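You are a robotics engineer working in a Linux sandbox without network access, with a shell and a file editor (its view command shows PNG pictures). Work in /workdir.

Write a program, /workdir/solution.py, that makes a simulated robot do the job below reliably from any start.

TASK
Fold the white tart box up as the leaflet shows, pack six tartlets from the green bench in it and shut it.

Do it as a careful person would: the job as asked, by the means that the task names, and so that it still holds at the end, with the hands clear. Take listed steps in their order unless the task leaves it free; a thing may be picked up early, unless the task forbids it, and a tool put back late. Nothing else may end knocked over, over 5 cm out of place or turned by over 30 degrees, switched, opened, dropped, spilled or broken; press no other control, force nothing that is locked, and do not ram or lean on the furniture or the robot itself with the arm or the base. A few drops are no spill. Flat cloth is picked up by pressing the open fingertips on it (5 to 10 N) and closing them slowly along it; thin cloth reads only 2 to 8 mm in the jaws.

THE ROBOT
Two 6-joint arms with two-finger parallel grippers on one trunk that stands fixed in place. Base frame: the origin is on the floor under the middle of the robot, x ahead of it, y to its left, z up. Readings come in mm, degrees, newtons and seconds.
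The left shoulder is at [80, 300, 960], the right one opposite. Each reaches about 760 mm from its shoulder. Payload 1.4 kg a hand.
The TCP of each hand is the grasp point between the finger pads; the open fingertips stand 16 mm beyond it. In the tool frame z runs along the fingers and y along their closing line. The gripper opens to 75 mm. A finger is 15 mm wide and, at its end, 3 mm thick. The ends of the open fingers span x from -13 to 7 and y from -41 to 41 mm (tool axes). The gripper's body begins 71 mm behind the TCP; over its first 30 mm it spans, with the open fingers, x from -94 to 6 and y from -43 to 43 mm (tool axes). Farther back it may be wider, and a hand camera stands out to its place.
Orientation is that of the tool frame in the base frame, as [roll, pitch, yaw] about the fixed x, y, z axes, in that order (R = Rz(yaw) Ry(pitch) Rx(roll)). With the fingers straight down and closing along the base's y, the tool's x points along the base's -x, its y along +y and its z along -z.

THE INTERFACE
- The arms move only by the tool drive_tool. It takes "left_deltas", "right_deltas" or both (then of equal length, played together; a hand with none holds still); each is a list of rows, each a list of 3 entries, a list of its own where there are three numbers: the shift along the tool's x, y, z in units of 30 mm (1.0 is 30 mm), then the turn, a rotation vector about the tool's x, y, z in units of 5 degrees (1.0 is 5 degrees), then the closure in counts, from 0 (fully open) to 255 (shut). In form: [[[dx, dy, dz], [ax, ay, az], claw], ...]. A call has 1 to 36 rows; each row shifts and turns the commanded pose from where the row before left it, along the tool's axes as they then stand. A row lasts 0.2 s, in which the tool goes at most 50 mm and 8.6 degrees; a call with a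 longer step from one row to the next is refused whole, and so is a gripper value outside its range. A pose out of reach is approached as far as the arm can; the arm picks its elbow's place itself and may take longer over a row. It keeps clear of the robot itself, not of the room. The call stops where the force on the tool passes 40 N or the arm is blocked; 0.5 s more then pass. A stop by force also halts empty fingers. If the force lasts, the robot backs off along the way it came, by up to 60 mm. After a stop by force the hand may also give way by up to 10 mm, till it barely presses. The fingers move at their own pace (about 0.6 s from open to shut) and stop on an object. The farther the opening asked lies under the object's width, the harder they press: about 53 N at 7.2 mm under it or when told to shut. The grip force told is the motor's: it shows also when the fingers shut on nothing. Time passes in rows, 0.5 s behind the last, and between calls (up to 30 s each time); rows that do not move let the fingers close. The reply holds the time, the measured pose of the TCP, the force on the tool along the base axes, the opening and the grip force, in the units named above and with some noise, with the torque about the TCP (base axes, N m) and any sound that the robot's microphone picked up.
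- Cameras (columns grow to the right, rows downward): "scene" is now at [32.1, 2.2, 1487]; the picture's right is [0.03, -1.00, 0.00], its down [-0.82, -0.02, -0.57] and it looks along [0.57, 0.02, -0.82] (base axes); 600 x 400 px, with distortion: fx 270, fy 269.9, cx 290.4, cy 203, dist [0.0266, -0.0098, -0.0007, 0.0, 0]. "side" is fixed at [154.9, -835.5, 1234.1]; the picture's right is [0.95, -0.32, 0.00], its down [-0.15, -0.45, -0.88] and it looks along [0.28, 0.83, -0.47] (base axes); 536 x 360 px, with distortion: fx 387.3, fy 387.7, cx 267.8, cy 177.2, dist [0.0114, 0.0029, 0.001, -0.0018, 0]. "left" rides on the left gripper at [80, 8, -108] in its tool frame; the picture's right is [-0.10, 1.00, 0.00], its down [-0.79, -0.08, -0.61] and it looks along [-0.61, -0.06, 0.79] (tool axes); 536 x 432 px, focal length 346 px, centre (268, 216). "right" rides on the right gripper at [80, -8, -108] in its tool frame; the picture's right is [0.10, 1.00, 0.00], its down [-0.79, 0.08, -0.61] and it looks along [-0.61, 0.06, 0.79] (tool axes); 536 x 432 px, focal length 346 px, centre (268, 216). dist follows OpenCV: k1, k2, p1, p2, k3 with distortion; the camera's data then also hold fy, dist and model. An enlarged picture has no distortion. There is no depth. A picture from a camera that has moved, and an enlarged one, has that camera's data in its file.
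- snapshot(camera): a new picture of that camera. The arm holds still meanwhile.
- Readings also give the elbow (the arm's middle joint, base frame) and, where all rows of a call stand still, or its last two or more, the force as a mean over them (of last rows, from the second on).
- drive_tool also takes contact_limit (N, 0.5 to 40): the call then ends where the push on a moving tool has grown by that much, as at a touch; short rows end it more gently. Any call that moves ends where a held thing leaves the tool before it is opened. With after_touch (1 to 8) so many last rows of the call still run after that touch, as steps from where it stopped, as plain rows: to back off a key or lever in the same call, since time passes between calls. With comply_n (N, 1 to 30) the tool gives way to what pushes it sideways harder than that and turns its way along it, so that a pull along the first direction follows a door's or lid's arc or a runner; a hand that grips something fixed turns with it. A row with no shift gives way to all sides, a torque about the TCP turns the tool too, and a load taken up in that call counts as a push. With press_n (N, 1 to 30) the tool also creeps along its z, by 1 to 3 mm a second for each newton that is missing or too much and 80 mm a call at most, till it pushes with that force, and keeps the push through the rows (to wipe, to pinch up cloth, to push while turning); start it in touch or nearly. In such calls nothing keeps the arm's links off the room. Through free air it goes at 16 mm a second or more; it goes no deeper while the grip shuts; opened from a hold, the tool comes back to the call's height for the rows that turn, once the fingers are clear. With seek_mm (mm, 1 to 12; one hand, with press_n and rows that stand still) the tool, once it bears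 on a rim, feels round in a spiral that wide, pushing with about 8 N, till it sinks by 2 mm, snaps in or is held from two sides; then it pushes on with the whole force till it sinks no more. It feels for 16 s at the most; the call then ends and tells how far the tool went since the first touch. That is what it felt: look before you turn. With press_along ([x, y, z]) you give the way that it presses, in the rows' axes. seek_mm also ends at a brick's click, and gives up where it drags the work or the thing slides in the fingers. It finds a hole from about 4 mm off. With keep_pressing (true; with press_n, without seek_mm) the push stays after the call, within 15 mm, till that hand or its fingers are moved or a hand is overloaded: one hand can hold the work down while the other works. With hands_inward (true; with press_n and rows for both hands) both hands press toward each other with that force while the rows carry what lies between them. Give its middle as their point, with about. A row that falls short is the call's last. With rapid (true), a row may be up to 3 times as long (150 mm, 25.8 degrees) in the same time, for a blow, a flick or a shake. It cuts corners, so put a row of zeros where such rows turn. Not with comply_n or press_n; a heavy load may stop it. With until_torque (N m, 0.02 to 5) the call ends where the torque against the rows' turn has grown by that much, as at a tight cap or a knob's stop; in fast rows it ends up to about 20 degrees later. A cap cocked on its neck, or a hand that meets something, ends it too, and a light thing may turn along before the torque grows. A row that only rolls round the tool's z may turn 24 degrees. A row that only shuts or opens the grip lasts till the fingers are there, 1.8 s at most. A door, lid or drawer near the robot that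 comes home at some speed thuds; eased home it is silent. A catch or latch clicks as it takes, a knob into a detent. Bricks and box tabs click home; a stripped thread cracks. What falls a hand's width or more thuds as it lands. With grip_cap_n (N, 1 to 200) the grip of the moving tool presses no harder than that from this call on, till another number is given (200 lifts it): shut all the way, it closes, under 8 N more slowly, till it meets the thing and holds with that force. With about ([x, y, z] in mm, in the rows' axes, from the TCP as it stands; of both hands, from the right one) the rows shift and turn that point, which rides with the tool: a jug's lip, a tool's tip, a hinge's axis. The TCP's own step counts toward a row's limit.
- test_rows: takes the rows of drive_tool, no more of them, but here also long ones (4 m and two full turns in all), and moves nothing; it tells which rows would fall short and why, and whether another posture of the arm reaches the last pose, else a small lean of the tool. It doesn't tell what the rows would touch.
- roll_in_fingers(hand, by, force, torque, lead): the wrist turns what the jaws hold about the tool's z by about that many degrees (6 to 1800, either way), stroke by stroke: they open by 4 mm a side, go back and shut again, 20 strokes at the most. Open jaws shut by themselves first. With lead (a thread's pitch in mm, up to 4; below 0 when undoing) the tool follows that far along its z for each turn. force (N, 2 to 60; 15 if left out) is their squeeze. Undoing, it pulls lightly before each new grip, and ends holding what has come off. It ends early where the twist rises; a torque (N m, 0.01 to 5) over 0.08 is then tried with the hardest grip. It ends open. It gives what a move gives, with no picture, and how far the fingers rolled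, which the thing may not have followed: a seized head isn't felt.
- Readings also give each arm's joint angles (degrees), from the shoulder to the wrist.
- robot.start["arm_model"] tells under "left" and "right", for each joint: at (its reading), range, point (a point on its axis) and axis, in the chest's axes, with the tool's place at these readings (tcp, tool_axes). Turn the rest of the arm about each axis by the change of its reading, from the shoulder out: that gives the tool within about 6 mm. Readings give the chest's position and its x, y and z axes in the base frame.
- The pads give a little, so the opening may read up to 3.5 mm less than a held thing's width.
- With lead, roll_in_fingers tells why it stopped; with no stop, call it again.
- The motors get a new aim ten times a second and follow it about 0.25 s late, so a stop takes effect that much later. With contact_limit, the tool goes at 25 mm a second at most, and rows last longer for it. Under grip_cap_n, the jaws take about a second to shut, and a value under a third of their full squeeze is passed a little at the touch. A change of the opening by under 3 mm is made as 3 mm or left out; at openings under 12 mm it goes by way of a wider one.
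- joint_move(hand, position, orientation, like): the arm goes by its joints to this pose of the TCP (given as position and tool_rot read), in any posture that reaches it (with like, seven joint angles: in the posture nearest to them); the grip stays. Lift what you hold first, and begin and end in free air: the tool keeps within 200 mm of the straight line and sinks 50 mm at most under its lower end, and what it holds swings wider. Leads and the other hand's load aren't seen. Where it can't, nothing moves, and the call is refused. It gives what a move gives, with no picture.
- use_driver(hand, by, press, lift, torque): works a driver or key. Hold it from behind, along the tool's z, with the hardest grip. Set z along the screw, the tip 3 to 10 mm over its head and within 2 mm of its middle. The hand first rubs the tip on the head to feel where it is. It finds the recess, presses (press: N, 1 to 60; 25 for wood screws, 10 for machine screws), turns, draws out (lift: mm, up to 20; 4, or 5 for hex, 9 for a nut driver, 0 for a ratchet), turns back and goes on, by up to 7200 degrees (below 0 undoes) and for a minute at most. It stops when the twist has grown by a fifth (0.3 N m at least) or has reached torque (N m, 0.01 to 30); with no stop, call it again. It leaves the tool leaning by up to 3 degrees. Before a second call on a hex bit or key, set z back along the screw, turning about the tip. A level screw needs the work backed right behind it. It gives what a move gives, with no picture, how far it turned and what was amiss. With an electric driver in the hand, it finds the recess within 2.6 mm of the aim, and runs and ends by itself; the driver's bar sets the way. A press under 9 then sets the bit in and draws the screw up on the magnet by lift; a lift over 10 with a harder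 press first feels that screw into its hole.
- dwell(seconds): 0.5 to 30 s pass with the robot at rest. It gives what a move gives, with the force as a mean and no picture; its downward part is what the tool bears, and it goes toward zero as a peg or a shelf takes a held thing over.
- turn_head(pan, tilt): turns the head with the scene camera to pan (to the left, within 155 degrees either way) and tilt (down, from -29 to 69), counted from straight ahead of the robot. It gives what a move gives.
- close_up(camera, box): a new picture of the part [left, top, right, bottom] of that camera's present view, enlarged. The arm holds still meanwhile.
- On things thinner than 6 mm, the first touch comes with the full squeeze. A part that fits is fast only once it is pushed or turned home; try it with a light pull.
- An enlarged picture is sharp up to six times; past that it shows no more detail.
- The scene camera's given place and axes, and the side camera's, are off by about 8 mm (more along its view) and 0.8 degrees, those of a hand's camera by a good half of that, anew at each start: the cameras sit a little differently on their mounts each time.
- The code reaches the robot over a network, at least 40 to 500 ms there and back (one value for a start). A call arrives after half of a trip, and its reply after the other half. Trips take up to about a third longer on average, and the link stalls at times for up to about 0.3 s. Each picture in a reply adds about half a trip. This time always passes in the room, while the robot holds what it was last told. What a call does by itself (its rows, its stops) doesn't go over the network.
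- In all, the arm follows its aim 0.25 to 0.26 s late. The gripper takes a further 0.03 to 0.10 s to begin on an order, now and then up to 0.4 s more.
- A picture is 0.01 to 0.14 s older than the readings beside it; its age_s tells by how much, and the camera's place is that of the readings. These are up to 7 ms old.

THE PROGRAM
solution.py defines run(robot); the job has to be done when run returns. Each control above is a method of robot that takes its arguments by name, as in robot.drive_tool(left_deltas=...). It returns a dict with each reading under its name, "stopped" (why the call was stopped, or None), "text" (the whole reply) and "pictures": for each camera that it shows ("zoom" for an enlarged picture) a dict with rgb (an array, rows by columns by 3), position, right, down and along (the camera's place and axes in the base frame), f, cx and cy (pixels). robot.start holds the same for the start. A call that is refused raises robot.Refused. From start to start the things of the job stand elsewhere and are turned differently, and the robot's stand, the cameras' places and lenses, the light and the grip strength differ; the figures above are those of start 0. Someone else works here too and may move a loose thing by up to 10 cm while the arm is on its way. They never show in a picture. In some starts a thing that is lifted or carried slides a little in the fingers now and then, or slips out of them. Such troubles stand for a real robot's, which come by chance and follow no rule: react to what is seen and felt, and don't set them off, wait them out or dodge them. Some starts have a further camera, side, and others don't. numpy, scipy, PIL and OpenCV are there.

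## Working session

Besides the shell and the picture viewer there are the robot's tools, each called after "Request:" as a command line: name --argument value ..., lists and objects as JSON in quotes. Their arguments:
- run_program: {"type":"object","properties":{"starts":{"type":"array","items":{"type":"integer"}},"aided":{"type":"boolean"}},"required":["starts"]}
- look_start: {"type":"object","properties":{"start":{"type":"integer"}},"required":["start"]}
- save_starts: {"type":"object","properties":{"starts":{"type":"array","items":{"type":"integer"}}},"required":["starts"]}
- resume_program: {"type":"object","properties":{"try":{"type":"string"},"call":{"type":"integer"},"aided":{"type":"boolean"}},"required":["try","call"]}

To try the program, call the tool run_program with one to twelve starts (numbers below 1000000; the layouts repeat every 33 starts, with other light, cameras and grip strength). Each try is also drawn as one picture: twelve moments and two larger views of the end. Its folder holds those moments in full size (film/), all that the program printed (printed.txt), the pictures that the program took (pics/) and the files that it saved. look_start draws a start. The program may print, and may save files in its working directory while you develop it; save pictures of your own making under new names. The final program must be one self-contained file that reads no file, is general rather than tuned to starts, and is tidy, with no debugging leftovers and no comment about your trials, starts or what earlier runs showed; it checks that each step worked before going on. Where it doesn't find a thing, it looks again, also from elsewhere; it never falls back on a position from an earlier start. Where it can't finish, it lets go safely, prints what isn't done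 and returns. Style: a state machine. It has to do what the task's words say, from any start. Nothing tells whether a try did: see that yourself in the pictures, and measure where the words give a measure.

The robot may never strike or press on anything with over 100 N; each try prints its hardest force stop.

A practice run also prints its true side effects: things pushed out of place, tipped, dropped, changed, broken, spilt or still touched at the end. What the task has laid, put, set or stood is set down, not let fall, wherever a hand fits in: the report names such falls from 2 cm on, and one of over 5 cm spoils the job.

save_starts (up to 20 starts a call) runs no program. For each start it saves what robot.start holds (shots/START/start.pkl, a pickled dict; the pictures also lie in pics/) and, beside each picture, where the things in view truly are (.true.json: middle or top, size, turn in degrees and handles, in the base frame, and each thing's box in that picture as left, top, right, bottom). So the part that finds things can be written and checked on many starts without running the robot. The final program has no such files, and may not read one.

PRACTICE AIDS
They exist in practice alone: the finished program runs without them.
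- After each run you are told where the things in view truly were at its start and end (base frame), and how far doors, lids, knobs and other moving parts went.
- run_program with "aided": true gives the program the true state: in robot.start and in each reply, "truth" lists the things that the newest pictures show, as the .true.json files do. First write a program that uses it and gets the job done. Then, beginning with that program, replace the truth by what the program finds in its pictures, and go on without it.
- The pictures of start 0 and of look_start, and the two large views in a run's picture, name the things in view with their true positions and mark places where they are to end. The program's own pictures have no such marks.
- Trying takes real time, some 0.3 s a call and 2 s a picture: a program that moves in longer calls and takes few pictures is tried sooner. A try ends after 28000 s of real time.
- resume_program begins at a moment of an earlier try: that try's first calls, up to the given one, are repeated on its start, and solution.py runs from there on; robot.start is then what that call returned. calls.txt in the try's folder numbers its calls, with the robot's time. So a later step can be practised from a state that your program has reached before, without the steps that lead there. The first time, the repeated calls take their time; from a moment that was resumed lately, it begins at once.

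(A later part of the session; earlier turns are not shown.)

Request:
run_program --starts '[0,3]'

```text
start 0: the program ran to its end; ended at 225 s after 114 calls; force stops 0; side effects: none; picture: runs/030_start0/film.png
truly, at the start (base frame, mm): white tart box middle [441.0, -94.0, 751.0], turned 165.0 degrees; tartlet middle [388.0, 171.0, 760.0], turned -89.0 degrees; white tart box inside top [441.0, -96.0, 753.0], turned 165.0 degrees; tartlet middle [389.0, 295.0, 760.0], turned -41.0 degrees; tartlet middle [580.0, 150.0, 760.0], turned 87.0 degrees; tartlet middle [463.0, 152.0, 760.0], turned -25.0 degrees; tartlet middle [619.0, 256.0, 760.0], turned 123.0 degrees; tartlet middle [482.0, 294.0, 760.0], turned 22.0 degrees; white tart box right side middle [317.0, -60.0, 751.0], turned to 0.0 degrees (shut 90.0, open 0.0); white tart box right back ear middle [290.0, -160.0, 751.0], turned to 0.0 degrees (shut 90.0, open 0.0); white tart box right front ear middle [345.0, 41.0, 751.0], turned to -0.0 degrees (shut 90.0, open 0.0); white tart box back wall middle [414.0, -194.0, 751.0], turned to -0.0 degrees (shut 90.0, open 0.0); white tart box right lid wing middle [273.0, -261.0, 751.0], turned to 0.0 degrees (shut 90.0, open 0.0); white tart box front wall middle [468.0, 6.0, 751.0], turned to -0.0 degrees (shut 90.0, open 0.0); white tart box wall top middle [476.0, 33.0, 751.0], turned to -0.0 degrees (shut 90.0, open 0.0); white tart box inner wall middle [483.0, 59.0, 751.0], turned to -0.0 degrees (shut 90.0, open 0.0)
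truly, at the end (base frame, mm): white tart box middle [441.0, -94.0, 751.0], turned 165.0 degrees; tartlet middle [388.0, 171.0, 760.0], turned -89.0 degrees; white tart box inside top [441.0, -96.0, 753.0], turned 165.0 degrees; tartlet middle [389.0, 295.0, 760.0], turned -41.0 degrees; tartlet middle [580.0, 150.0, 760.0], turned 87.0 degrees; tartlet middle [463.0, 152.0, 760.0], turned -25.0 degrees; tartlet middle [619.0, 256.0, 760.0], turned 123.0 degrees; tartlet middle [482.0, 294.0, 760.0], turned 22.0 degrees; white tart box right back ear middle [290.0, -160.0, 751.0], turned to 0.0 degrees (shut 90.0, open 0.0); white tart box right side middle [317.0, -60.0, 751.0], turned to 0.0 degrees (shut 90.0, open 0.0); white tart box back wall middle [414.0, -194.0, 751.0], turned to -0.0 degrees (shut 90.0, open 0.0); white tart box right lid wing middle [273.0, -261.0, 751.0], turned to 0.0 degrees (shut 90.0, open 0.0); white tart box right front ear middle [345.0, 41.0, 751.0], turned to -0.0 degrees (shut 90.0, open 0.0); white tart box lid middle [388.0, -289.0, 751.0], turned to -0.0 degrees (shut 90.0, open 0.0); white tart box front wall middle [468.0, 6.0, 751.0], turned to -0.0 degrees (shut 90.0, open 0.0); white tart box wall top middle [476.0, 33.0, 751.0], turned to -0.0 degrees (shut 90.0, open 0.0)
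truly, parts that move: white tart box right side turns from 90 (shut) to 0 (open) degrees: 0 at the start, 0 to 0 on the way, 0 at the end; white tart box right back ear turns from 90 (shut) to 0 (open) degrees: 0 at the start, 0 to 0 on the way, 0 at the end; white tart box right front ear turns from 90 (shut) to 0 (open) degrees: -0 at the start, -0 to -0 on the way, -0 at the end; white tart box back wall turns from 90 (shut) to 0 (open) degrees: -0 at the start, -0 to -0 on the way, -0 at the end; white tart box right lid wing turns from 90 (shut) to 0 (open) degrees: 0 at the start, 0 to 0 on the way, 0 at the end; white tart box front wall turns from 90 (shut) to 0 (open) degrees: -0 at the start, -0 to -0 on the way, -0 at the end; white tart box wall top turns from 90 (shut) to 0 (open) degrees: -0 at the start, -0 to -0 on the way, -0 at the end; white tart box inner wall turns from 90 (shut) to 0 (open) degrees: -0 at the start, -0 to -0 on the way, -0 at the end

start 3: the program ran to its end; ended at 221 s after 114 calls; force stops 0; side effects: none; picture: runs/030_start3/film.png
truly, at the start (base frame, mm): white tart box middle [481.0, -333.0, 751.0], turned 166.0 degrees; tartlet middle [402.0, -39.0, 760.0], turned -19.0 degrees; white tart box inside top [480.0, -335.0, 753.0], turned 166.0 degrees; tartlet middle [615.0, -25.0, 760.0], turned 70.0 degrees; tartlet middle [506.0, 59.0, 760.0], turned 91.0 degrees; tartlet middle [404.0, 90.0, 760.0], turned 53.0 degrees; tartlet middle [543.0, -107.0, 760.0], turned -107.0 degrees; tartlet middle [478.0, -26.0, 760.0], turned -9.0 degrees; white tart box right front ear middle [381.0, -201.0, 751.0], turned to -0.0 degrees (shut 90.0, open 0.0); white tart box right side middle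 [356.0, -303.0, 751.0], turned to 0.0 degrees (shut 90.0, open 0.0); white tart box front wall middle [505.0, -232.0, 751.0], turned to -0.0 degrees (shut 90.0, open 0.0); white tart box wall top middle [512.0, -205.0, 751.0], turned to -0.0 degrees (shut 90.0, open 0.0); white tart box inner wall middle [518.0, -179.0, 751.0], turned to -0.0 degrees (shut 90.0, open 0.0); white tart box right back ear middle [332.0, -403.0, 751.0], turned to 0.0 degrees (shut 90.0, open 0.0); white tart box back wall middle [456.0, -434.0, 751.0], turned to -0.0 degrees (shut 90.0, open 0.0); white tart box left front ear middle [630.0, -262.0, 751.0], turned to -0.0 degrees (shut 90.0, open 0.0)
truly, at the end (base frame, mm): white tart box middle [481.0, -333.0, 751.0], turned 166.0 degrees; tartlet middle [402.0, -39.0, 760.0], turned -19.0 degrees; white tart box inside top [480.0, -335.0, 753.0], turned 166.0 degrees; tartlet middle [615.0, -25.0, 760.0], turned 70.0 degrees; tartlet middle [506.0, 59.0, 760.0], turned 91.0 degrees; tartlet middle [404.0, 90.0, 760.0], turned 53.0 degrees; tartlet middle [543.0, -107.0, 760.0], turned -107.0 degrees; tartlet middle [478.0, -26.0, 760.0], turned -9.0 degrees; white tart box right front ear middle [381.0, -201.0, 751.0], turned to -0.0 degrees (shut 90.0, open 0.0); white tart box right side middle [356.0, -303.0, 751.0], turned to 0.0 degrees (shut 90.0, open 0.0); white tart box inner wall middle [518.0, -179.0, 751.0], turned to -0.0 degrees (shut 90.0, open 0.0); white tart box wall top middle [512.0, -205.0, 751.0], turned to -0.0 degrees (shut 90.0, open 0.0); white tart box front wall middle [505.0, -232.0, 751.0], turned to -0.0 degrees (shut 90.0, open 0.0); blue cooling block middle [325.0, 645.0, 785.0], turned 0.0 degrees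; white tart box right back ear middle [332.0, -403.0, 751.0], turned to 0.0 degrees (shut 90.0, open 0.0); white tart box back wall middle [456.0, -434.0, 751.0], turned to -0.0 degrees (shut 90.0, open 0.0)
truly, parts that move: white tart box right front ear turns from 90 (shut) to 0 (open) degrees: -0 at the start, -0 to -0 on the way, -0 at the end; white tart box right side turns from 90 (shut) to 0 (open) degrees: 0 at the start, 0 to 0 on the way, 0 at the end; white tart box front wall turns from 90 (shut) to 0 (open) degrees: -0 at the start, -0 to -0 on the way, -0 at the end; white tart box wall top turns from 90 (shut) to 0 (open) degrees: -0 at the start, -0 to -0 on the way, -0 at the end; white tart box inner wall turns from 90 (shut) to 0 (open) degrees: -0 at the start, -0 to -0 on the way, -0 at the end; white tart box right back ear turns from 90 (shut) to 0 (open) degrees: 0 at the start, 0 to 0 on the way, 0 at the end; white tart box back wall turns from 90 (shut) to 0 (open) degrees: -0 at the start, -0 to -0 on the way, -0 at the end; white tart box left front ear turns from 90 (shut) to 0 (open) degrees: -0 at the start, -0 to -0 on the way, -0 at the end
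```

```bash
cd /workdir; ls; ls dev; wc -l dev/*.py
```

```text
__pycache__
dev
m.png
m2.png
pics
runs
shots
solution.py
start0
ba.py
boxm.py
cal.py
cal2.py
e1.py
e2.py
e3.py
e4.py
e5.py
e6.py
exp_base.py
fitflat.py
fits.pkl
kin.py
last.sh
lib.py
mk.sh
mkr.py
mont.py
rect.npy
rect.py
t.py
x.py
   18 dev/ba.py
   69 dev/boxm.py
   48 dev/cal.py
   38 dev/cal2.py
   24 dev/e1.py
   28 dev/e2.py
   24 dev/e3.py
   20 dev/e4.py
   97 dev/e5.py
  100 dev/e6.py
  138 dev/exp_base.py
   70 dev/fitflat.py
   17 dev/kin.py
  129 dev/lib.py
    6 dev/mkr.py
   14 dev/mont.py
   35 dev/rect.py
    9 dev/t.py
   20 dev/x.py
  904 total
```

```bash
cd /workdir; cat dev/lib.py dev/boxm.py
```

```text
import numpy as np, json, pickle, cv2
from scipy.spatial.transform import Rotation as Rot

UP = np.array([0., 0., 1.])
SIGN = {'left': 1, 'right': -1}
LIMITS = np.array([[-148, 173], [-88, 118], [2, 175], [-88, 88], [2, 178], [-118, 118]], float)
WRIST = np.array([-44., 0., -166.3])


def unit(v):
    v = np.asarray(v, float)
    return v / np.linalg.norm(v)


def turn(axis, deg):
    return Rot.from_rotvec(unit(axis) * np.radians(deg)).as_matrix()


def rotvec(R):
    return np.degrees(Rot.from_matrix(R).as_rotvec())


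def from_rotvec(v):
    return Rot.from_rotvec(np.radians(v)).as_matrix()


def pose(p, R):
    T = np.eye(4)
    T[:3, :3] = R
    T[:3, 3] = p
    return T


def frame(z, x):
    z = unit(z)
    x = unit(np.asarray(x, float) - z * (z @ np.asarray(x, float)))
    return np.column_stack([x, np.cross(z, x), z])


def apply(T, p):
    return np.asarray(p, float) @ T[:3, :3].T + T[:3, 3]


def forward(hand, q, links=False):
    s = SIGN[hand]
    az = np.radians(-s * q[0])
    rad = np.array([np.cos(az), np.sin(az), 0])
    side = np.cross(UP, rad)
    way = lambda a: np.sin(np.radians(a)) * rad + np.cos(np.radians(a)) * UP
    a3 = q[1] + q[2] + q[3]
    base = np.array([60., 300. * s, 960.])
    sh = base + 20 * rad
    el = sh + 264 * way(q[1])
    wr = el + 252.2 * way(q[1] + q[2] - 13.75)
    w = wr + 74 * way(a3)
    n = -way(a3 + 90)
    R = turn(s * n, q[4] - 90) @ frame(way(a3), -n) @ turn(UP, -s * q[5])
    T = pose(w - R @ WRIST, R)
    if links:
        return T, np.array([base, sh, el, wr, w, w]), np.array([-s * UP, side, side, side, s * n, -s * R[:, 2]])
    return T


def jacobian(hand, q):
    T, P, A = forward(hand, q, True)
    return np.vstack([np.cross(A, T[:3, 3] - P).T, A.T])


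def inverse(hand, T):
    s = SIGN[hand]
    R = T[:3, :3]
    w = apply(T, WRIST) - [60., 300. * s, 960.]
    az = np.arctan2(w[1], w[0])
    rad = np.array([np.cos(az), np.sin(az), 0])
    side = np.cross(UP, rad)
    z = R[:, 2]
    a3 = np.degrees(np.arctan2(z @ rad, z[2])) % 360
    way = lambda a: np.sin(np.radians(a)) * rad + np.cos(np.radians(a)) * UP
    n = -way(a3 + 90)
    q5 = 90 + s * np.degrees(np.arcsin(np.clip(z @ np.cross(n, way(a3)), -1, 1)))
    R0 = turn(s * n, q5 - 90) @ frame(way(a3), -n)
    D = R0.T @ R
    q6 = -s * np.degrees(np.arctan2(D[1, 0], D[0, 0]))
    v = w - 20 * rad - 74 * way(a3)
    d = np.hypot(v @ rad, v[2])
    c = (d * d - 264 ** 2 - 252.2 ** 2) / (2 * 264 * 252.2)
    if c > 1:
        bend = -(d - 516.2)
        a1 = np.degrees(np.arctan2(v @ rad, v[2]))
        return np.array([-s * np.degrees(az), a1, bend, a3 - a1 - 13.75, q5, q6])
    bend = np.arccos(max(c, -1))
    a1 = np.degrees(np.arctan2(v @ rad, v[2]) - np.arctan2(252.2 * np.sin(bend), 264 + 252.2 * np.cos(bend)))
    q3 = np.degrees(bend) + 13.75
    return np.array([-s * np.degrees(az), a1, q3, a3 - a1 - q3, q5, q6])


def margin(hand, T):
    q = inverse(hand, T)
    lo = LIMITS[:, 0].copy(); lo[2] = 25
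    return min((q - lo).min(), (LIMITS[:, 1] - q).min())


def project(p, X):
    d = np.asarray(X, float) - p['position']
    z = d @ p['along']
    x, y = (d @ p['right']) / z, (d @ p['down']) / z
    if 'dist' in p:
        k1, k2, p1, p2, k3 = p['dist']
        r2 = x * x + y * y
        g = 1 + k1 * r2 + k2 * r2 ** 2 + k3 * r2 ** 3
        x, y = x * g + 2 * p1 * x * y + p2 * (r2 + 2 * x * x), y * g + p1 * (r2 + 2 * y * y) + 2 * p2 * x * y
    return np.stack([p['cx'] + p['f'] * x, p['cy'] + p.get('fy', p['f']) * y], -1)


def read_pose(r, hand):
    return pose(r[hand + '_position'], Rot.from_euler('xyz', r[hand + '_tool_rot'], degrees=True).as_matrix())


def read_joints(r, hand):
    return np.delete(np.array(r[hand + '_joint angles'], float), 2)


def blend(A, B, t):
    return pose(A[:3, 3] + t * (B[:3, 3] - A[:3, 3]), A[:3, :3] @ from_rotvec(t * rotvec(A[:3, :3].T @ B[:3, :3])))


def row(A, B, claw):
    R = A[:3, :3]
    return [(R.T @ (B[:3, 3] - A[:3, 3]) / 30).tolist(), (rotvec(R.T @ B[:3, :3]) / 5).tolist(), float(claw)]

BENCH = 750.
CARD = 2.75


def mirrored(half):
    return half + [(-x, y) for x, y in half[::-1]]


def one_side(tag, s):
    flip = lambda points: [(s * x, y) for x, y in points]
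    return {
        tag + ' side': ('floor', (s * 103.5, 0), (s, 0), flip([(103.5, -76.2), (152.1, -76.2), (152.1, 76), (103.5, 76)])),
        tag + ' front ear': (tag + ' side', (s * 103.5, -76.2), (0, -1),
                             flip([(106.5, -76.2), (106.5, -134.7), (140.3, -134.7), (150.2, -114.6), (150.2, -76.2)])),
        tag + ' back ear': (tag + ' side', (s * 103.5, 76), (0, 1),
                            flip([(106.5, 76), (150.2, 76), (150.2, 111.8), (140.2, 131.9), (106.5, 131.9)])),
        tag + ' wing': ('lid', (s * 100, 200), (s, 0),
                        flip([(100, 134), (104.2, 135), (111.6, 137.5), (122.7, 149), (131.7, 162.8), (139.7, 178.7),
                              (139.7, 252.3), (100, 268)])),
    }


# name: (parent, a point of the crease, the way from the crease into the panel, outline), all on the flat blank
PANELS = {
    'floor': (None, (0, 0), (1, 0), mirrored([(103.5, -79), (103.5, 79)])),
    'front wall': ('floor', (0, -79), (0, -1), mirrored([(105, -128.6), (105, -79)])),
    'wall top': ('front wall', (0, -128.6), (0, -1), mirrored([(101, -134.6), (101, -128.6)])),
    'inner wall': ('wall top', (0, -134.6), (0, -1),
                   mirrored([(39.5, -180.7), (41.5, -183.7), (72, -183.7), (73.5, -180.7), (97.9, -180.7), (101, -134.6)])),
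    'back wall': ('floor', (0, 79), (0, 1), mirrored([(103.5, 79), (103.5, 128.6)])),
    'lid': ('back wall', (0, 128.6), (0, 1), mirrored([(100, 128.6), (100, 275.9)])),
    'flap': ('lid', (0, 275.9), (0, 1), mirrored([(93.8, 275.9), (82.6, 315)])),
    **one_side('near', 1), **one_side('far', -1),
}


def shift(x=0., y=0., z=0.):
    return pose([x, y, z], np.eye(3))


def spin(axis, deg):
    return pose([0, 0, 0], turn(axis, deg))


def flat_crease(name):
    """The crease's frame on the flat blank: x points into the panel, y along the crease, z off the inner face."""
    _, point, way, _ = PANELS[name]
    return pose([*point, CARD / 2], frame(UP, [*way, 0]))


class Box:
    def __init__(self, place, angles=None):
        self.place = place
        self.angles = dict.fromkeys(PANELS, 0.) | (angles or {})

    def crease(self, name):
        return self.panel(PANELS[name][0]) @ flat_crease(name)

    def panel(self, name):
        if name == 'floor':
            return self.place
        return self.crease(name) @ spin([0, -1, 0], self.angles[name]) @ np.linalg.inv(flat_crease(name))


def pinch_pose(angle, depth, along=0., lean=0., flip=1):
    """In a crease's frame: the fingers lie along a panel that stands at this angle, their tips at depth from the crease."""
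    way = turn(UP, lean)
    return spin([0, -1, 0], angle) @ pose([depth, along, 0], way @ frame([-1, 0, 0], [0, flip, 0])) @ shift(z=-16)
```

```bash
cd /workdir; cat dev/exp_base.py dev/e6.py dev/x.py; cat dev/mk.sh dev/mkr.py dev/last.sh
```

```text
LOG = open('log.txt', 'w')
np.set_printoptions(precision=1, suppress=True, linewidth=200)
def log(*a):
    print(*a, file=LOG); LOG.flush()

BAND=np.array([.5,1.7,1.15,1.4,.85,.95]); MID=np.array([0,-.1,-.3,0,0.2,0]); STIFF=np.radians([80,80,80,10,10,10])
def dT(x): return pose(x[:3],from_rotvec(x[3:6]))
CAL={'right':([-0.08,0.3,0.4,0.3,-0.1,-2.3],[4,.8,-2.2,-.08,-.75,0]),'left':([.9,.55,-.34,-3.55,.04,.19],[-9.2,4,-2.1,.18,-.9,0])}
def mount(h):
    c=np.array([60,300*SIGN[h],960]);return pose(c,np.eye(3))@dT(np.array(CAL[h][1]))@pose(-c,np.eye(3))
def fk(h,q): return mount(h)@forward(h,q+CAL[h][0])
def ik(h,T): return inverse(h,np.linalg.inv(mount(h))@T)-CAL[h][0]
def slack(h,T):
    q=ik(h,T);lo=LIMITS[:,0].copy();lo[2]=25
    return min((q-lo).min(),(LIMITS[:,1]-q).min())
class Counter:
    def __init__(s,robot,n): s._r=robot; s.n=n; s.start=robot.start; s.Refused=robot.Refused
    def __getattr__(s,k):
        f=getattr(s._r,k)
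        def g(**kw):
            s.n+=1; return f(**kw)
        return g
RESUME=None
class Bot:
    def mark(s,name):
        s.marks[name]=(s.robot.n,pickle.dumps({k:v for k,v in s.__dict__.items() if k not in('robot','marks')}))
        pickle.dump(s.marks,open('marks.pkl','wb')); log('MARK',name,s.robot.n)
    def __init__(s, robot):
        s.marks={}
        if RESUME:
            s.__dict__.update(pickle.loads(RESUME[1])); s.robot=Counter(robot,RESUME[0]); s.r=robot.start if 'time' in robot.start else s.r; return
        s.robot = Counter(robot,0); s.r = robot.start
        s.cams={k:dict(v,rgb=np.zeros(v['rgb'].shape[:2]+(0,))) for k,v in robot.start['pictures'].items()}; s.r={k:v for k,v in s.r.items() if k!='pictures'}
        s.cmd = {h: read_pose(s.r, h) for h in SIGN}
        s.des = {h: inverse(h,s.cmd[h]) for h in SIGN}
        s.dir = {h: np.zeros(6) for h in SIGN}
        s.w = {h: s.r[h+'_grip_width'] for h in SIGN}
        s.F = {h: np.zeros(3) for h in SIGN}
        s.data = []
    def q(s,h): return inverse(h,read_pose(s.r, h))
    def pose(s, h): return fk(h,s.q(h))
    def aim(s,h): return fk(h,s.des[h])
    def jump(s, h, T):
        T=forward(h,ik(h,T))
        s.r = s.robot.joint_move(hand=h, position=T[:3,3].tolist(), orientation=Rot.from_matrix(T[:3,:3]).as_euler('xyz',degrees=True).tolist())
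        s.cmd[h] = T.copy(); s.des[h]=s.q(h); s.dir[h]=np.clip((inverse(h,T)-s.des[h])/BAND,-1,1)
    def send(s,h,P,**kw):
        D=[(s.cmd[h],0)]
        for T,w in P:
            A=D[-1][0]
            n=int(np.ceil(max(np.linalg.norm(T[:3,3]-A[:3,3])/49, np.linalg.norm(rotvec(A[:3,:3].T@T[:3,:3]))/8.4,1e-6)))
            D+=[(blend(A,T,(i+1)/n),w) for i in range(n)]
        for k in range(0,len(D)-1,36):
            Q=D[k:k+37]
            s.r=s.robot.drive_tool(**{h+'_deltas':[row(a[0],b[0],np.clip(255*(1-b[1]/75),0,255)) for a,b in zip(Q,Q[1:])]},**kw)
            s.cmd[h]=Q[-1][0]
            if s.r['stopped']:
                log('STOPPED',s.r['stopped'][8:75])
                if 'commanded pose is now' in s.r['stopped']:
                    s.cmd[h]=read_pose(s.r,h); s.des[h]=s.q(h); s.dir[h]*=0; s.F[h]=np.zeros(3)
                if getattr(s,'strict',True): s.show(h,'stop'); raise SystemExit
                break
        for l in s.r['text'].split('\n'):
            if 'sound' in l or 'hear' in l or 'click' in l or 'short' in l or 'reach' in l: log('SOUND',l[:200])
    def go(s, h, path, w=None, F=None, step=25, deg=5, hold=1, joint=False, **kw):
        "path items: T or (T,w) or (T,w,F)"
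        if isinstance(path, (np.ndarray,tuple)): path=[path]
        if w is not None: s.w[h]=w
        P=[(s.aim(h),s.w[h],s.F[h])]
        for it in path:
            A,wa,Fa=P[-1]
            if isinstance(it,np.ndarray): it=(it,)
            B=it[0]; wb=it[1] if len(it)>1 and it[1] is not None else wa; Fb=np.array(it[2] if len(it)>2 else (Fa if F is None else F),float)
            n=int(np.ceil(max(np.linalg.norm(B[:3,3]-A[:3,3])/step, np.linalg.norm(rotvec(A[:3,:3].T@B[:3,:3]))/deg,np.linalg.norm(Fb-Fa)/3,1e-6)))
            if joint:
                qa,qb=ik(h,A),ik(h,B); n=int(n*1.3)+1
                P+=[(fk(h,qa+(qb-qa)*(i+1)/n),wb,Fb) for i in range(n)]
            else: P+=[(blend(A,B,(i+1)/n),wa+(wb-wa)*(i+1)/n,Fa+(Fb-Fa)*(i+1)/n) for i in range(n)]
        C=[]
        for T,wi,Fi in P[1:]:
            q=ik(h,T)
            if slack(h,T)<1: log('MARGIN',q); raise SystemExit
            s.dir[h]=np.clip(s.dir[h]+(q-s.des[h])/.15,-1,1); s.des[h]=q
            J=jacobian(h,q); tau=(J[:3]+np.cross(J[3:].T,16*T[:3,2]).T).T@Fi/1000
            C.append((forward(h,q+MID+BAND*s.dir[h]+tau/STIFF),wi))
        s.w[h]=P[-1][1]; s.F[h]=P[-1][2]
        s.send(h,C+[C[-1]]*hold,**kw)
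        return s.r
    def settle(s,h,n=2,tol=.12):
        for i in range(n):
            q=s.q(h); e=s.des[h]-q; qc=inverse(h,s.cmd[h])
            if np.abs(e/[1,1,1,2,2,3]).max()<tol: return
            for j in range(6):
                if abs(e[j])>tol*.7:
                    if np.sign(e[j])==np.sign(s.dir[h][j]) and abs(s.dir[h][j])>.9: qc[j]+=e[j]
                    else:
                        s.dir[h][j]=np.sign(e[j]); qc[j]=s.des[h][j]+MID[j]+.85*BAND[j]*s.dir[h][j]
            T=forward(h,qc)
            s.send(h,[(blend(s.cmd[h],T,.5),s.w[h]),(T,s.w[h]),(T,s.w[h])])
    def rel(s,h,d,**kw):
        T=s.aim(h);T[:3,3]+=d
        return s.go(h,T,**kw)
    def show(s,h,tag=''):
        M=s.pose(h);C=s.aim(h);B=true_box(s.r)
        if B is None: B=s.B
        Bi=np.linalg.inv(B);w=s.r[h+'_grip_width']
        log(tag,h[0],'tips',apply(Bi@M,[0,w/2,16]),apply(Bi@M,[0,-w/2,16]),'err',Bi[:3,:3]@(M[:3,3]-C[:3,3]),'F',Bi[:3,:3]@np.array(s.r.get(h+'_mean force',s.r[h+'_ft_force'])),'w',w,'gap',round(np.linalg.norm(s.cmd[h][:3,3]-read_pose(s.r,h)[:3,3])),s.state())
    def state(s):
        t=[t for t in s.r.get('truth',[]) if t['name']=='white tart box']
        return (f"box{t[0]['centre']} y{t[0]['yaw']:.0f} t{t[0]['tilt']}" if t else '')+' '+' '.join(f"{''.join(x[0] for x in k.split())}={v:.0f}" for k,v in s.angles().items() if abs(v)>1)
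    def zoom(s,X,mm=150,cam='scene'):
        p=s.cams[cam] if hasattr(s,'cams') else s.robot.start['pictures'][cam]
        u,v=project(p,X); k=p['f']*mm/np.linalg.norm(X-p['position'])
        H,W=p['rgb'].shape[:2]
        r=s.robot.close_up(camera=cam,box=[float(max(u-k,0)),float(max(v-k*2/3,0)),float(min(u+k,W)),float(min(v+k*2/3,H))])
        return r
    def angles(s,r=None):
        return {t['name'][15:].replace('right','near').replace('left','far').replace('lid wing','wing').replace('lid flap','flap').replace('tuck ',''):t['now'] for t in (r or s.r).get('truth',[]) if 'now' in t and 'tart box' in t['name']}
    def box(s):
        if not hasattr(s,'known'): s.known={}
        s.known.update(s.angles()); B=true_box(s.r)
        if B is not None: s.B=B
        return Box(s.B,s.known)
    def look(s,X,mm=150,cam='scene'):
        r=s.zoom(apply(s.B,X),mm,cam); s.r=dict(s.r,truth=r['truth']); log('look',s.state()); return s.box()
    def save(s): pickle.dump(s.data,open('data.pkl','wb'))
def true_box(r):
    for t in r.get('truth',[]):
        if t['name']=='white tart box':
            return pose([t['centre'][0],t['centre'][1],750],turn(UP,t['yaw']))
PARK={h:pose([250,480*SIGN[h],970],frame([0,0,-1],[-1,-.5*SIGN[h],0])) for h in SIGN}

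def jaws(H,inner,outer,sx):
    i=np.array([inner[0],0,inner[1]]);o=np.array([outer[0],0,outer[1]])
    d=unit(o-i);x=np.array([0,1.,0]);z=np.cross(x,d)
    return H@pose((i+o)/2-16*z,frame(z,sx*x))
def cs(a): return np.array([np.cos(np.radians(a)),np.sin(np.radians(a))])
EDGE=300.
def hull(w):
    f=[(6,26,-55),(6,26,-71),(-97,26,-71),(-97,8,-58),(-56,12,-40),(-56,0,-40)]
    P=[(x,g*(w/2+y),z) for g in(1,-1) for x,y,z in f]
    P+=[(x,y,z) for x in(-94,6) for y in(-43,43) for z in(-71,-101)]
    P+=[(-44+31*c,31*s,z) for c,s in map(cs,range(0,360,45)) for z in(-135,-200)]
    P+=[(80+x,y,-108+z) for x in(-18,18) for y in(-24,24) for z in(-18,18)]
    return np.array(P,float)
def room(h,T,w):
    P=apply(T,hull(w))
    deck=np.max([P[:-8,0]-162,P[:-8,2]-895,np.abs(P[:-8,1])-430],0).min()
    return min(slack(h,T),deck/2+3,(P[:,2].min()-BENCH-CARD)/2+2)
def width(name):
    return apply(np.linalg.inv(flat_crease(name)),np.c_[PANELS[name][3],np.zeros(len(PANELS[name][3]))])[:,0].max()
def tips(p,x,z=(0,0,-1)): return pose(p,frame(z,x))@shift(z=-16)
def travel(b,h,T,w,height=130):
    A=b.aim(h)
    up=lambda T:shift(z=max(0,BENCH+height-apply(T,[0,0,16])[2]))@T
    if A[2,3]<BENCH+height-10 and np.linalg.norm(A[:2,3]-T[:2,3])>30 and slack(h,up(A))>2: b.go(h,up(A),hold=0)
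    b.go(h,T,w=w,joint=True,step=40,deg=8,grip_cap_n=200,hold=0)
def prise_pose(k,inner,w,along,lean,flip):
    "inner finger tip at x=inner on the card, hand tipped inward by k"
    return shift(inner,along,CARD/2)@spin([0,-1,0],k)@shift(w/2)@pinch_pose(90,0,0,lean,flip)
def prise(b,h,name,spots,kmax=55,d=6,rate=0,L=None,high=0,cap=15,dk=4):
    X=b.box();H=X.crease(name);rho=X.angles[name];L=L or width(name)
    N,N2=(21,14) if rho<15 else (13,10)
    e=L*cs(rho)[0]+CARD/2*cs(rho)[1];w0=min(e+d+10,75);k0=-np.degrees(CARD/w0)-.9
    def reach(c):
        ks=[k for k in range(0,kmax+1,5)];r=np.minimum.accumulate([room(h,H@prise_pose(k if k else k0,-d,w0 if k==0 else e,*c),w0 if k==0 else e) for k in ks])
        ok=r>3
        return (ks[ok.sum()-1]+min(r[0],10)-.2*abs(c[1])-.02*abs(c[0]) if ok[0] else -99),ks[max(ok.sum()-1,0)]
    c=max([(a,l,f) for a in spots for l in(0,-15,15) for f in(1,-1)],key=reach);k1=reach(c)[1]
    log('prise',name,rho,c,k1)
    T=H@prise_pose(k0,-d,w0,*c);zz=L*cs(rho)[1]+high
    travel(b,h,T@shift(z=-zz-40),w0);b.go(h,T@shift(z=-zz-12));b.settle(h)
    T=shift(z=-3)@T;b.go(h,[T@shift(z=-8)],hold=0);b.go(h,[T,(T,None,[0,0,-N])],step=5)
    b.go(h,T,w=0,hold=5,grip_cap_n=cap);w=b.r[h+'_grip_width']
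    out=f"w{w:.1f} g{b.r[h+'_gripper_force']:.0f} Fz{b.r[h+'_ft_force'][2]:.0f}"
    i0=-d+(w0-w)/2
    def at(k):
        dw=rate*(k-k0);return shift(z=-3)@H@prise_pose(k,i0+dw*.7,w-dw,*c),(w-2.5-dw if rate else 0),[0,0,-np.interp(k,[20,45],[N,N2])]
    strict=getattr(b,'strict',True);b.strict=False
    if rate: b.w[h]=w-2.5
    b.go(h,[at(j) for j in np.r_[np.arange(k0+dk,k1,dk),k1]],hold=0,deg=9,grip_cap_n=200 if rate else cap)
    out+=f" |th{b.box().angles[name]:.0f} w{b.r[h+'_grip_width']:.1f} g{b.r[h+'_gripper_force']:.0f} Fz{b.r[h+'_ft_force'][2]:.0f}"
    log(out)
    b.go(h,b.aim(h),w=min(w0+8,75),hold=2,grip_cap_n=200);b.go(h,b.aim(h),F=[0,0,0],hold=0);b.strict=strict
    b.go(h,b.aim(h)@shift(z=-60-high))
def pinch_plan(b,h,name,spots,top=150,L=None,leans=(0,-15,15,-30,30)):
    X=b.box();H=X.crease(name);rho=X.angles[name];L=L or width(name);best=None
    for dl in (0,10,20,28):
        a0=rho+dl;w=min(2*L*cs(dl)[1]+18,75)
        s=max((1+(w/2+3)*cs(a0)[0])/max(cs(a0)[1],.1),L*cs(dl)[0]-22)
        if L*cs(dl)[0]-s<16: continue
        for c in [(a,l,f) for a in spots for l in leans for f in(1,-1)]:
            r0=min(room(h,H@pinch_pose(a0,s+abs(c[1])*.12,*c)@shift(z=z),w) for z in(0,-35))
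            if r0<3: continue
            A=np.r_[np.arange(a0,top,6),top];r=np.minimum.accumulate([room(h,H@pinch_pose(a,s,*c),3) for a in A])
            if r[0]<=3: continue
            a1=A[(r>3).sum()-1];sc=a1+min(r0,10)-.4*dl-.15*abs(c[1])-.03*abs(c[0])
            if best is None or sc>best[0]: best=(sc,float(a0),float(w),float(s+abs(c[1])*.12),c,float(a1),float(L*(1-cs(dl)[0])))
    return best and best[1:]
def grab(b,h,name,plan):
    a0,w,s,c,a1,ds=plan;log('pinch',name,plan);H=b.box().crease(name);T=H@pinch_pose(a0,s,*c)
    travel(b,h,shift(z=40)@T@shift(z=-35),w);b.go(h,T@shift(z=-35));b.settle(h)
    b.go(h,T,step=6);b.go(h,(H@pinch_pose(a0,s+ds,*c),0),hold=2,step=ds/7+.01);b.show(h,'shut');return a0,s+ds,c,a1
def rest(a): return .6*(a-14)
def drop(b,h,w=30,back=45):
    b.go(h,b.aim(h),w=w,hold=3,F=[0,0,0]);b.go(h,b.aim(h)@shift(z=-back));b.show(h,'off')

def fold(b,h,name,spots,top=145,**kw):
    for i in range(5):
        plan=pinch_plan(b,h,name,spots,top,**kw)
        if plan: break
        prise(b,h,name,spots);b.look(apply(flat_crease(name),[25,0,0]),70)
    else: raise SystemExit
    a0,s,c,a1=grab(b,h,name,plan);H=b.box().crease(name)
    b.go(h,[H@pinch_pose(a,s,*c) for a in np.linspace(a0,a1,20)],F=[0,0,-4]);b.show(h,'top')
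    b.go(h,[H@pinch_pose(a,s,*c) for a in np.linspace(a1,rest(a1),14)],F=[0,0,0]);drop(b,h)
def hold_down(b,h,at,z,N=14,w=75):
    def sc(T): return min(room(h,T,w),15)+min(apply(T,hull(w))[:,2].min()-BENCH,40)/4
    T=max([tips(at,[*cs(a),0],z) for a in range(0,360,15)],key=sc);log('hold room',room(h,T,w),T[:3,0])
    travel(b,h,shift(z=50)@T,w);b.go(h,shift(z=12)@T);b.settle(h);T=shift(z=-3)@T
    b.go(h,[T,(T,None,[0,0,-N])],step=5);b.show(h,'hold')
def unhold(b,h):
    b.go(h,b.aim(h),F=[0,0,0],hold=0);b.rel(h,[0,0,70])


def ear(b,h,name,top=150,s=38,deep=21):
    X=b.box();a0=X.angles[name];A=np.linspace(a0,top,20);side=name.split()[0]+' side';rho=X.angles[side]
    def at(a,sig,f,l):
        H=Box(X.place,X.angles|{side:sig}).crease(name);up=np.sign(H[2,1])
        return H@pinch_pose(a,s,up*(46.7-deep)-H[:3,1]@(H[:3,3]-apply(X.crease(side),[0,0,0]))*0,(90+l)*up,f)
    def sc(c): return min(8,min(room(h,at(a,*c)@shift(z=dz),20) for a,dz in [(a,0) for a in A[::2]]+[(a0,-55),(85,-45),(top,0)]))-.08*abs(c[0]-88)-.08*abs(c[2])
    c=max([(sig,f,l) for sig in(80,90,100,110) for f in(1,-1) for l in(0,-15,15)],key=sc);log(name,a0,c,sc(c))
    T=at(a0,*c);T0=T.copy();T0[:3,3]=at(a0,(rho+c[0])/2,*c[1:])[:3,3];w=26+abs(rho-c[0])*.6
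    travel(b,h,T0@shift(z=-55),w);b.go(h,T0@shift(z=-30));b.settle(h);b.go(h,T0,step=6);b.go(h,(T,0),hold=3,step=3);b.show(h,'shut')
    for part in np.array_split(A,3):
        b.go(h,[at(a,*c) for a in part],deg=8);b.show(h,f'{part[-1]:.0f}')
    b.go(h,[at(a,*c) for a in np.linspace(top,rest(top+4),10)],deg=8);drop(b,h,26,45)
def run(robot):
    b=Bot(robot); rng=np.random.default_rng(1); D=[]
    for h in ('left','right'):
        o='left' if h=='right' else 'right'
        b.go(o,PARK[o],joint=True,step=40,deg=8)
        for i in range(14):
            while True:
                p=[rng.uniform(260,560),SIGN[h]*rng.uniform(-120,380),rng.uniform(860,900)]
                T=pose(p,from_rotvec([rng.uniform(-40,40),rng.uniform(-50,20),0])@frame([0,0,-1],[*cs(rng.uniform(100,260)),0]))
                if room(h,T,75)>10: break
            b.go(h,T,joint=True,step=40,deg=8,hold=1)
            for j in range(4):
                D.append((h,inverse(h,b.cmd[h]),b.q(h),b.des[h].copy(),b.dir[h].copy(),np.array(b.r[h+'_ft_force']),np.array(b.r[h+'_moment'])))
                if j==3: break
                sc=(.5,2,4)[j]
                q=b.des[h]+rng.uniform(.3,1,6)*rng.choice([-1,1],6)*sc*[.7,.5,.7,1,1,1]
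                if fk(h,q)[2,3]<835 or room(h,fk(h,q),75)<4: q=2*b.des[h]-q
                if room(h,fk(h,q),75)<3: continue
                b.go(h,fk(h,q),step=6,deg=2)
    pickle.dump(D,open('data.pkl','wb'))
#!/bin/sh
cd /workdir; cat dev/lib.py dev/boxm.py dev/exp_base.py "$@" > solution.py; python3 -m py_compile solution.py
import sys,pickle,glob
run,name=sys.argv[1:3]
d=glob.glob(f'/workdir/runs/{run}*')[0]
m=pickle.load(open(d+'/marks.pkl','rb'))[name]
src=''.join(open('/workdir/dev/'+f).read() for f in ['lib.py','boxm.py','exp_base.py'])+f'\nRESUME={m!r}\n'+''.join(open(f).read() for f in sys.argv[3:])
open('/workdir/solution.py','w').write(src);compile(src,'s','exec');print(d.split('/')[-1],m[0])
#!/bin/sh
cd /workdir; cat $(ls -d runs/* | tail -1)/log.txt | sed 's/  */ /g; s/\[ /[/g; s/ \]/]/g'
```

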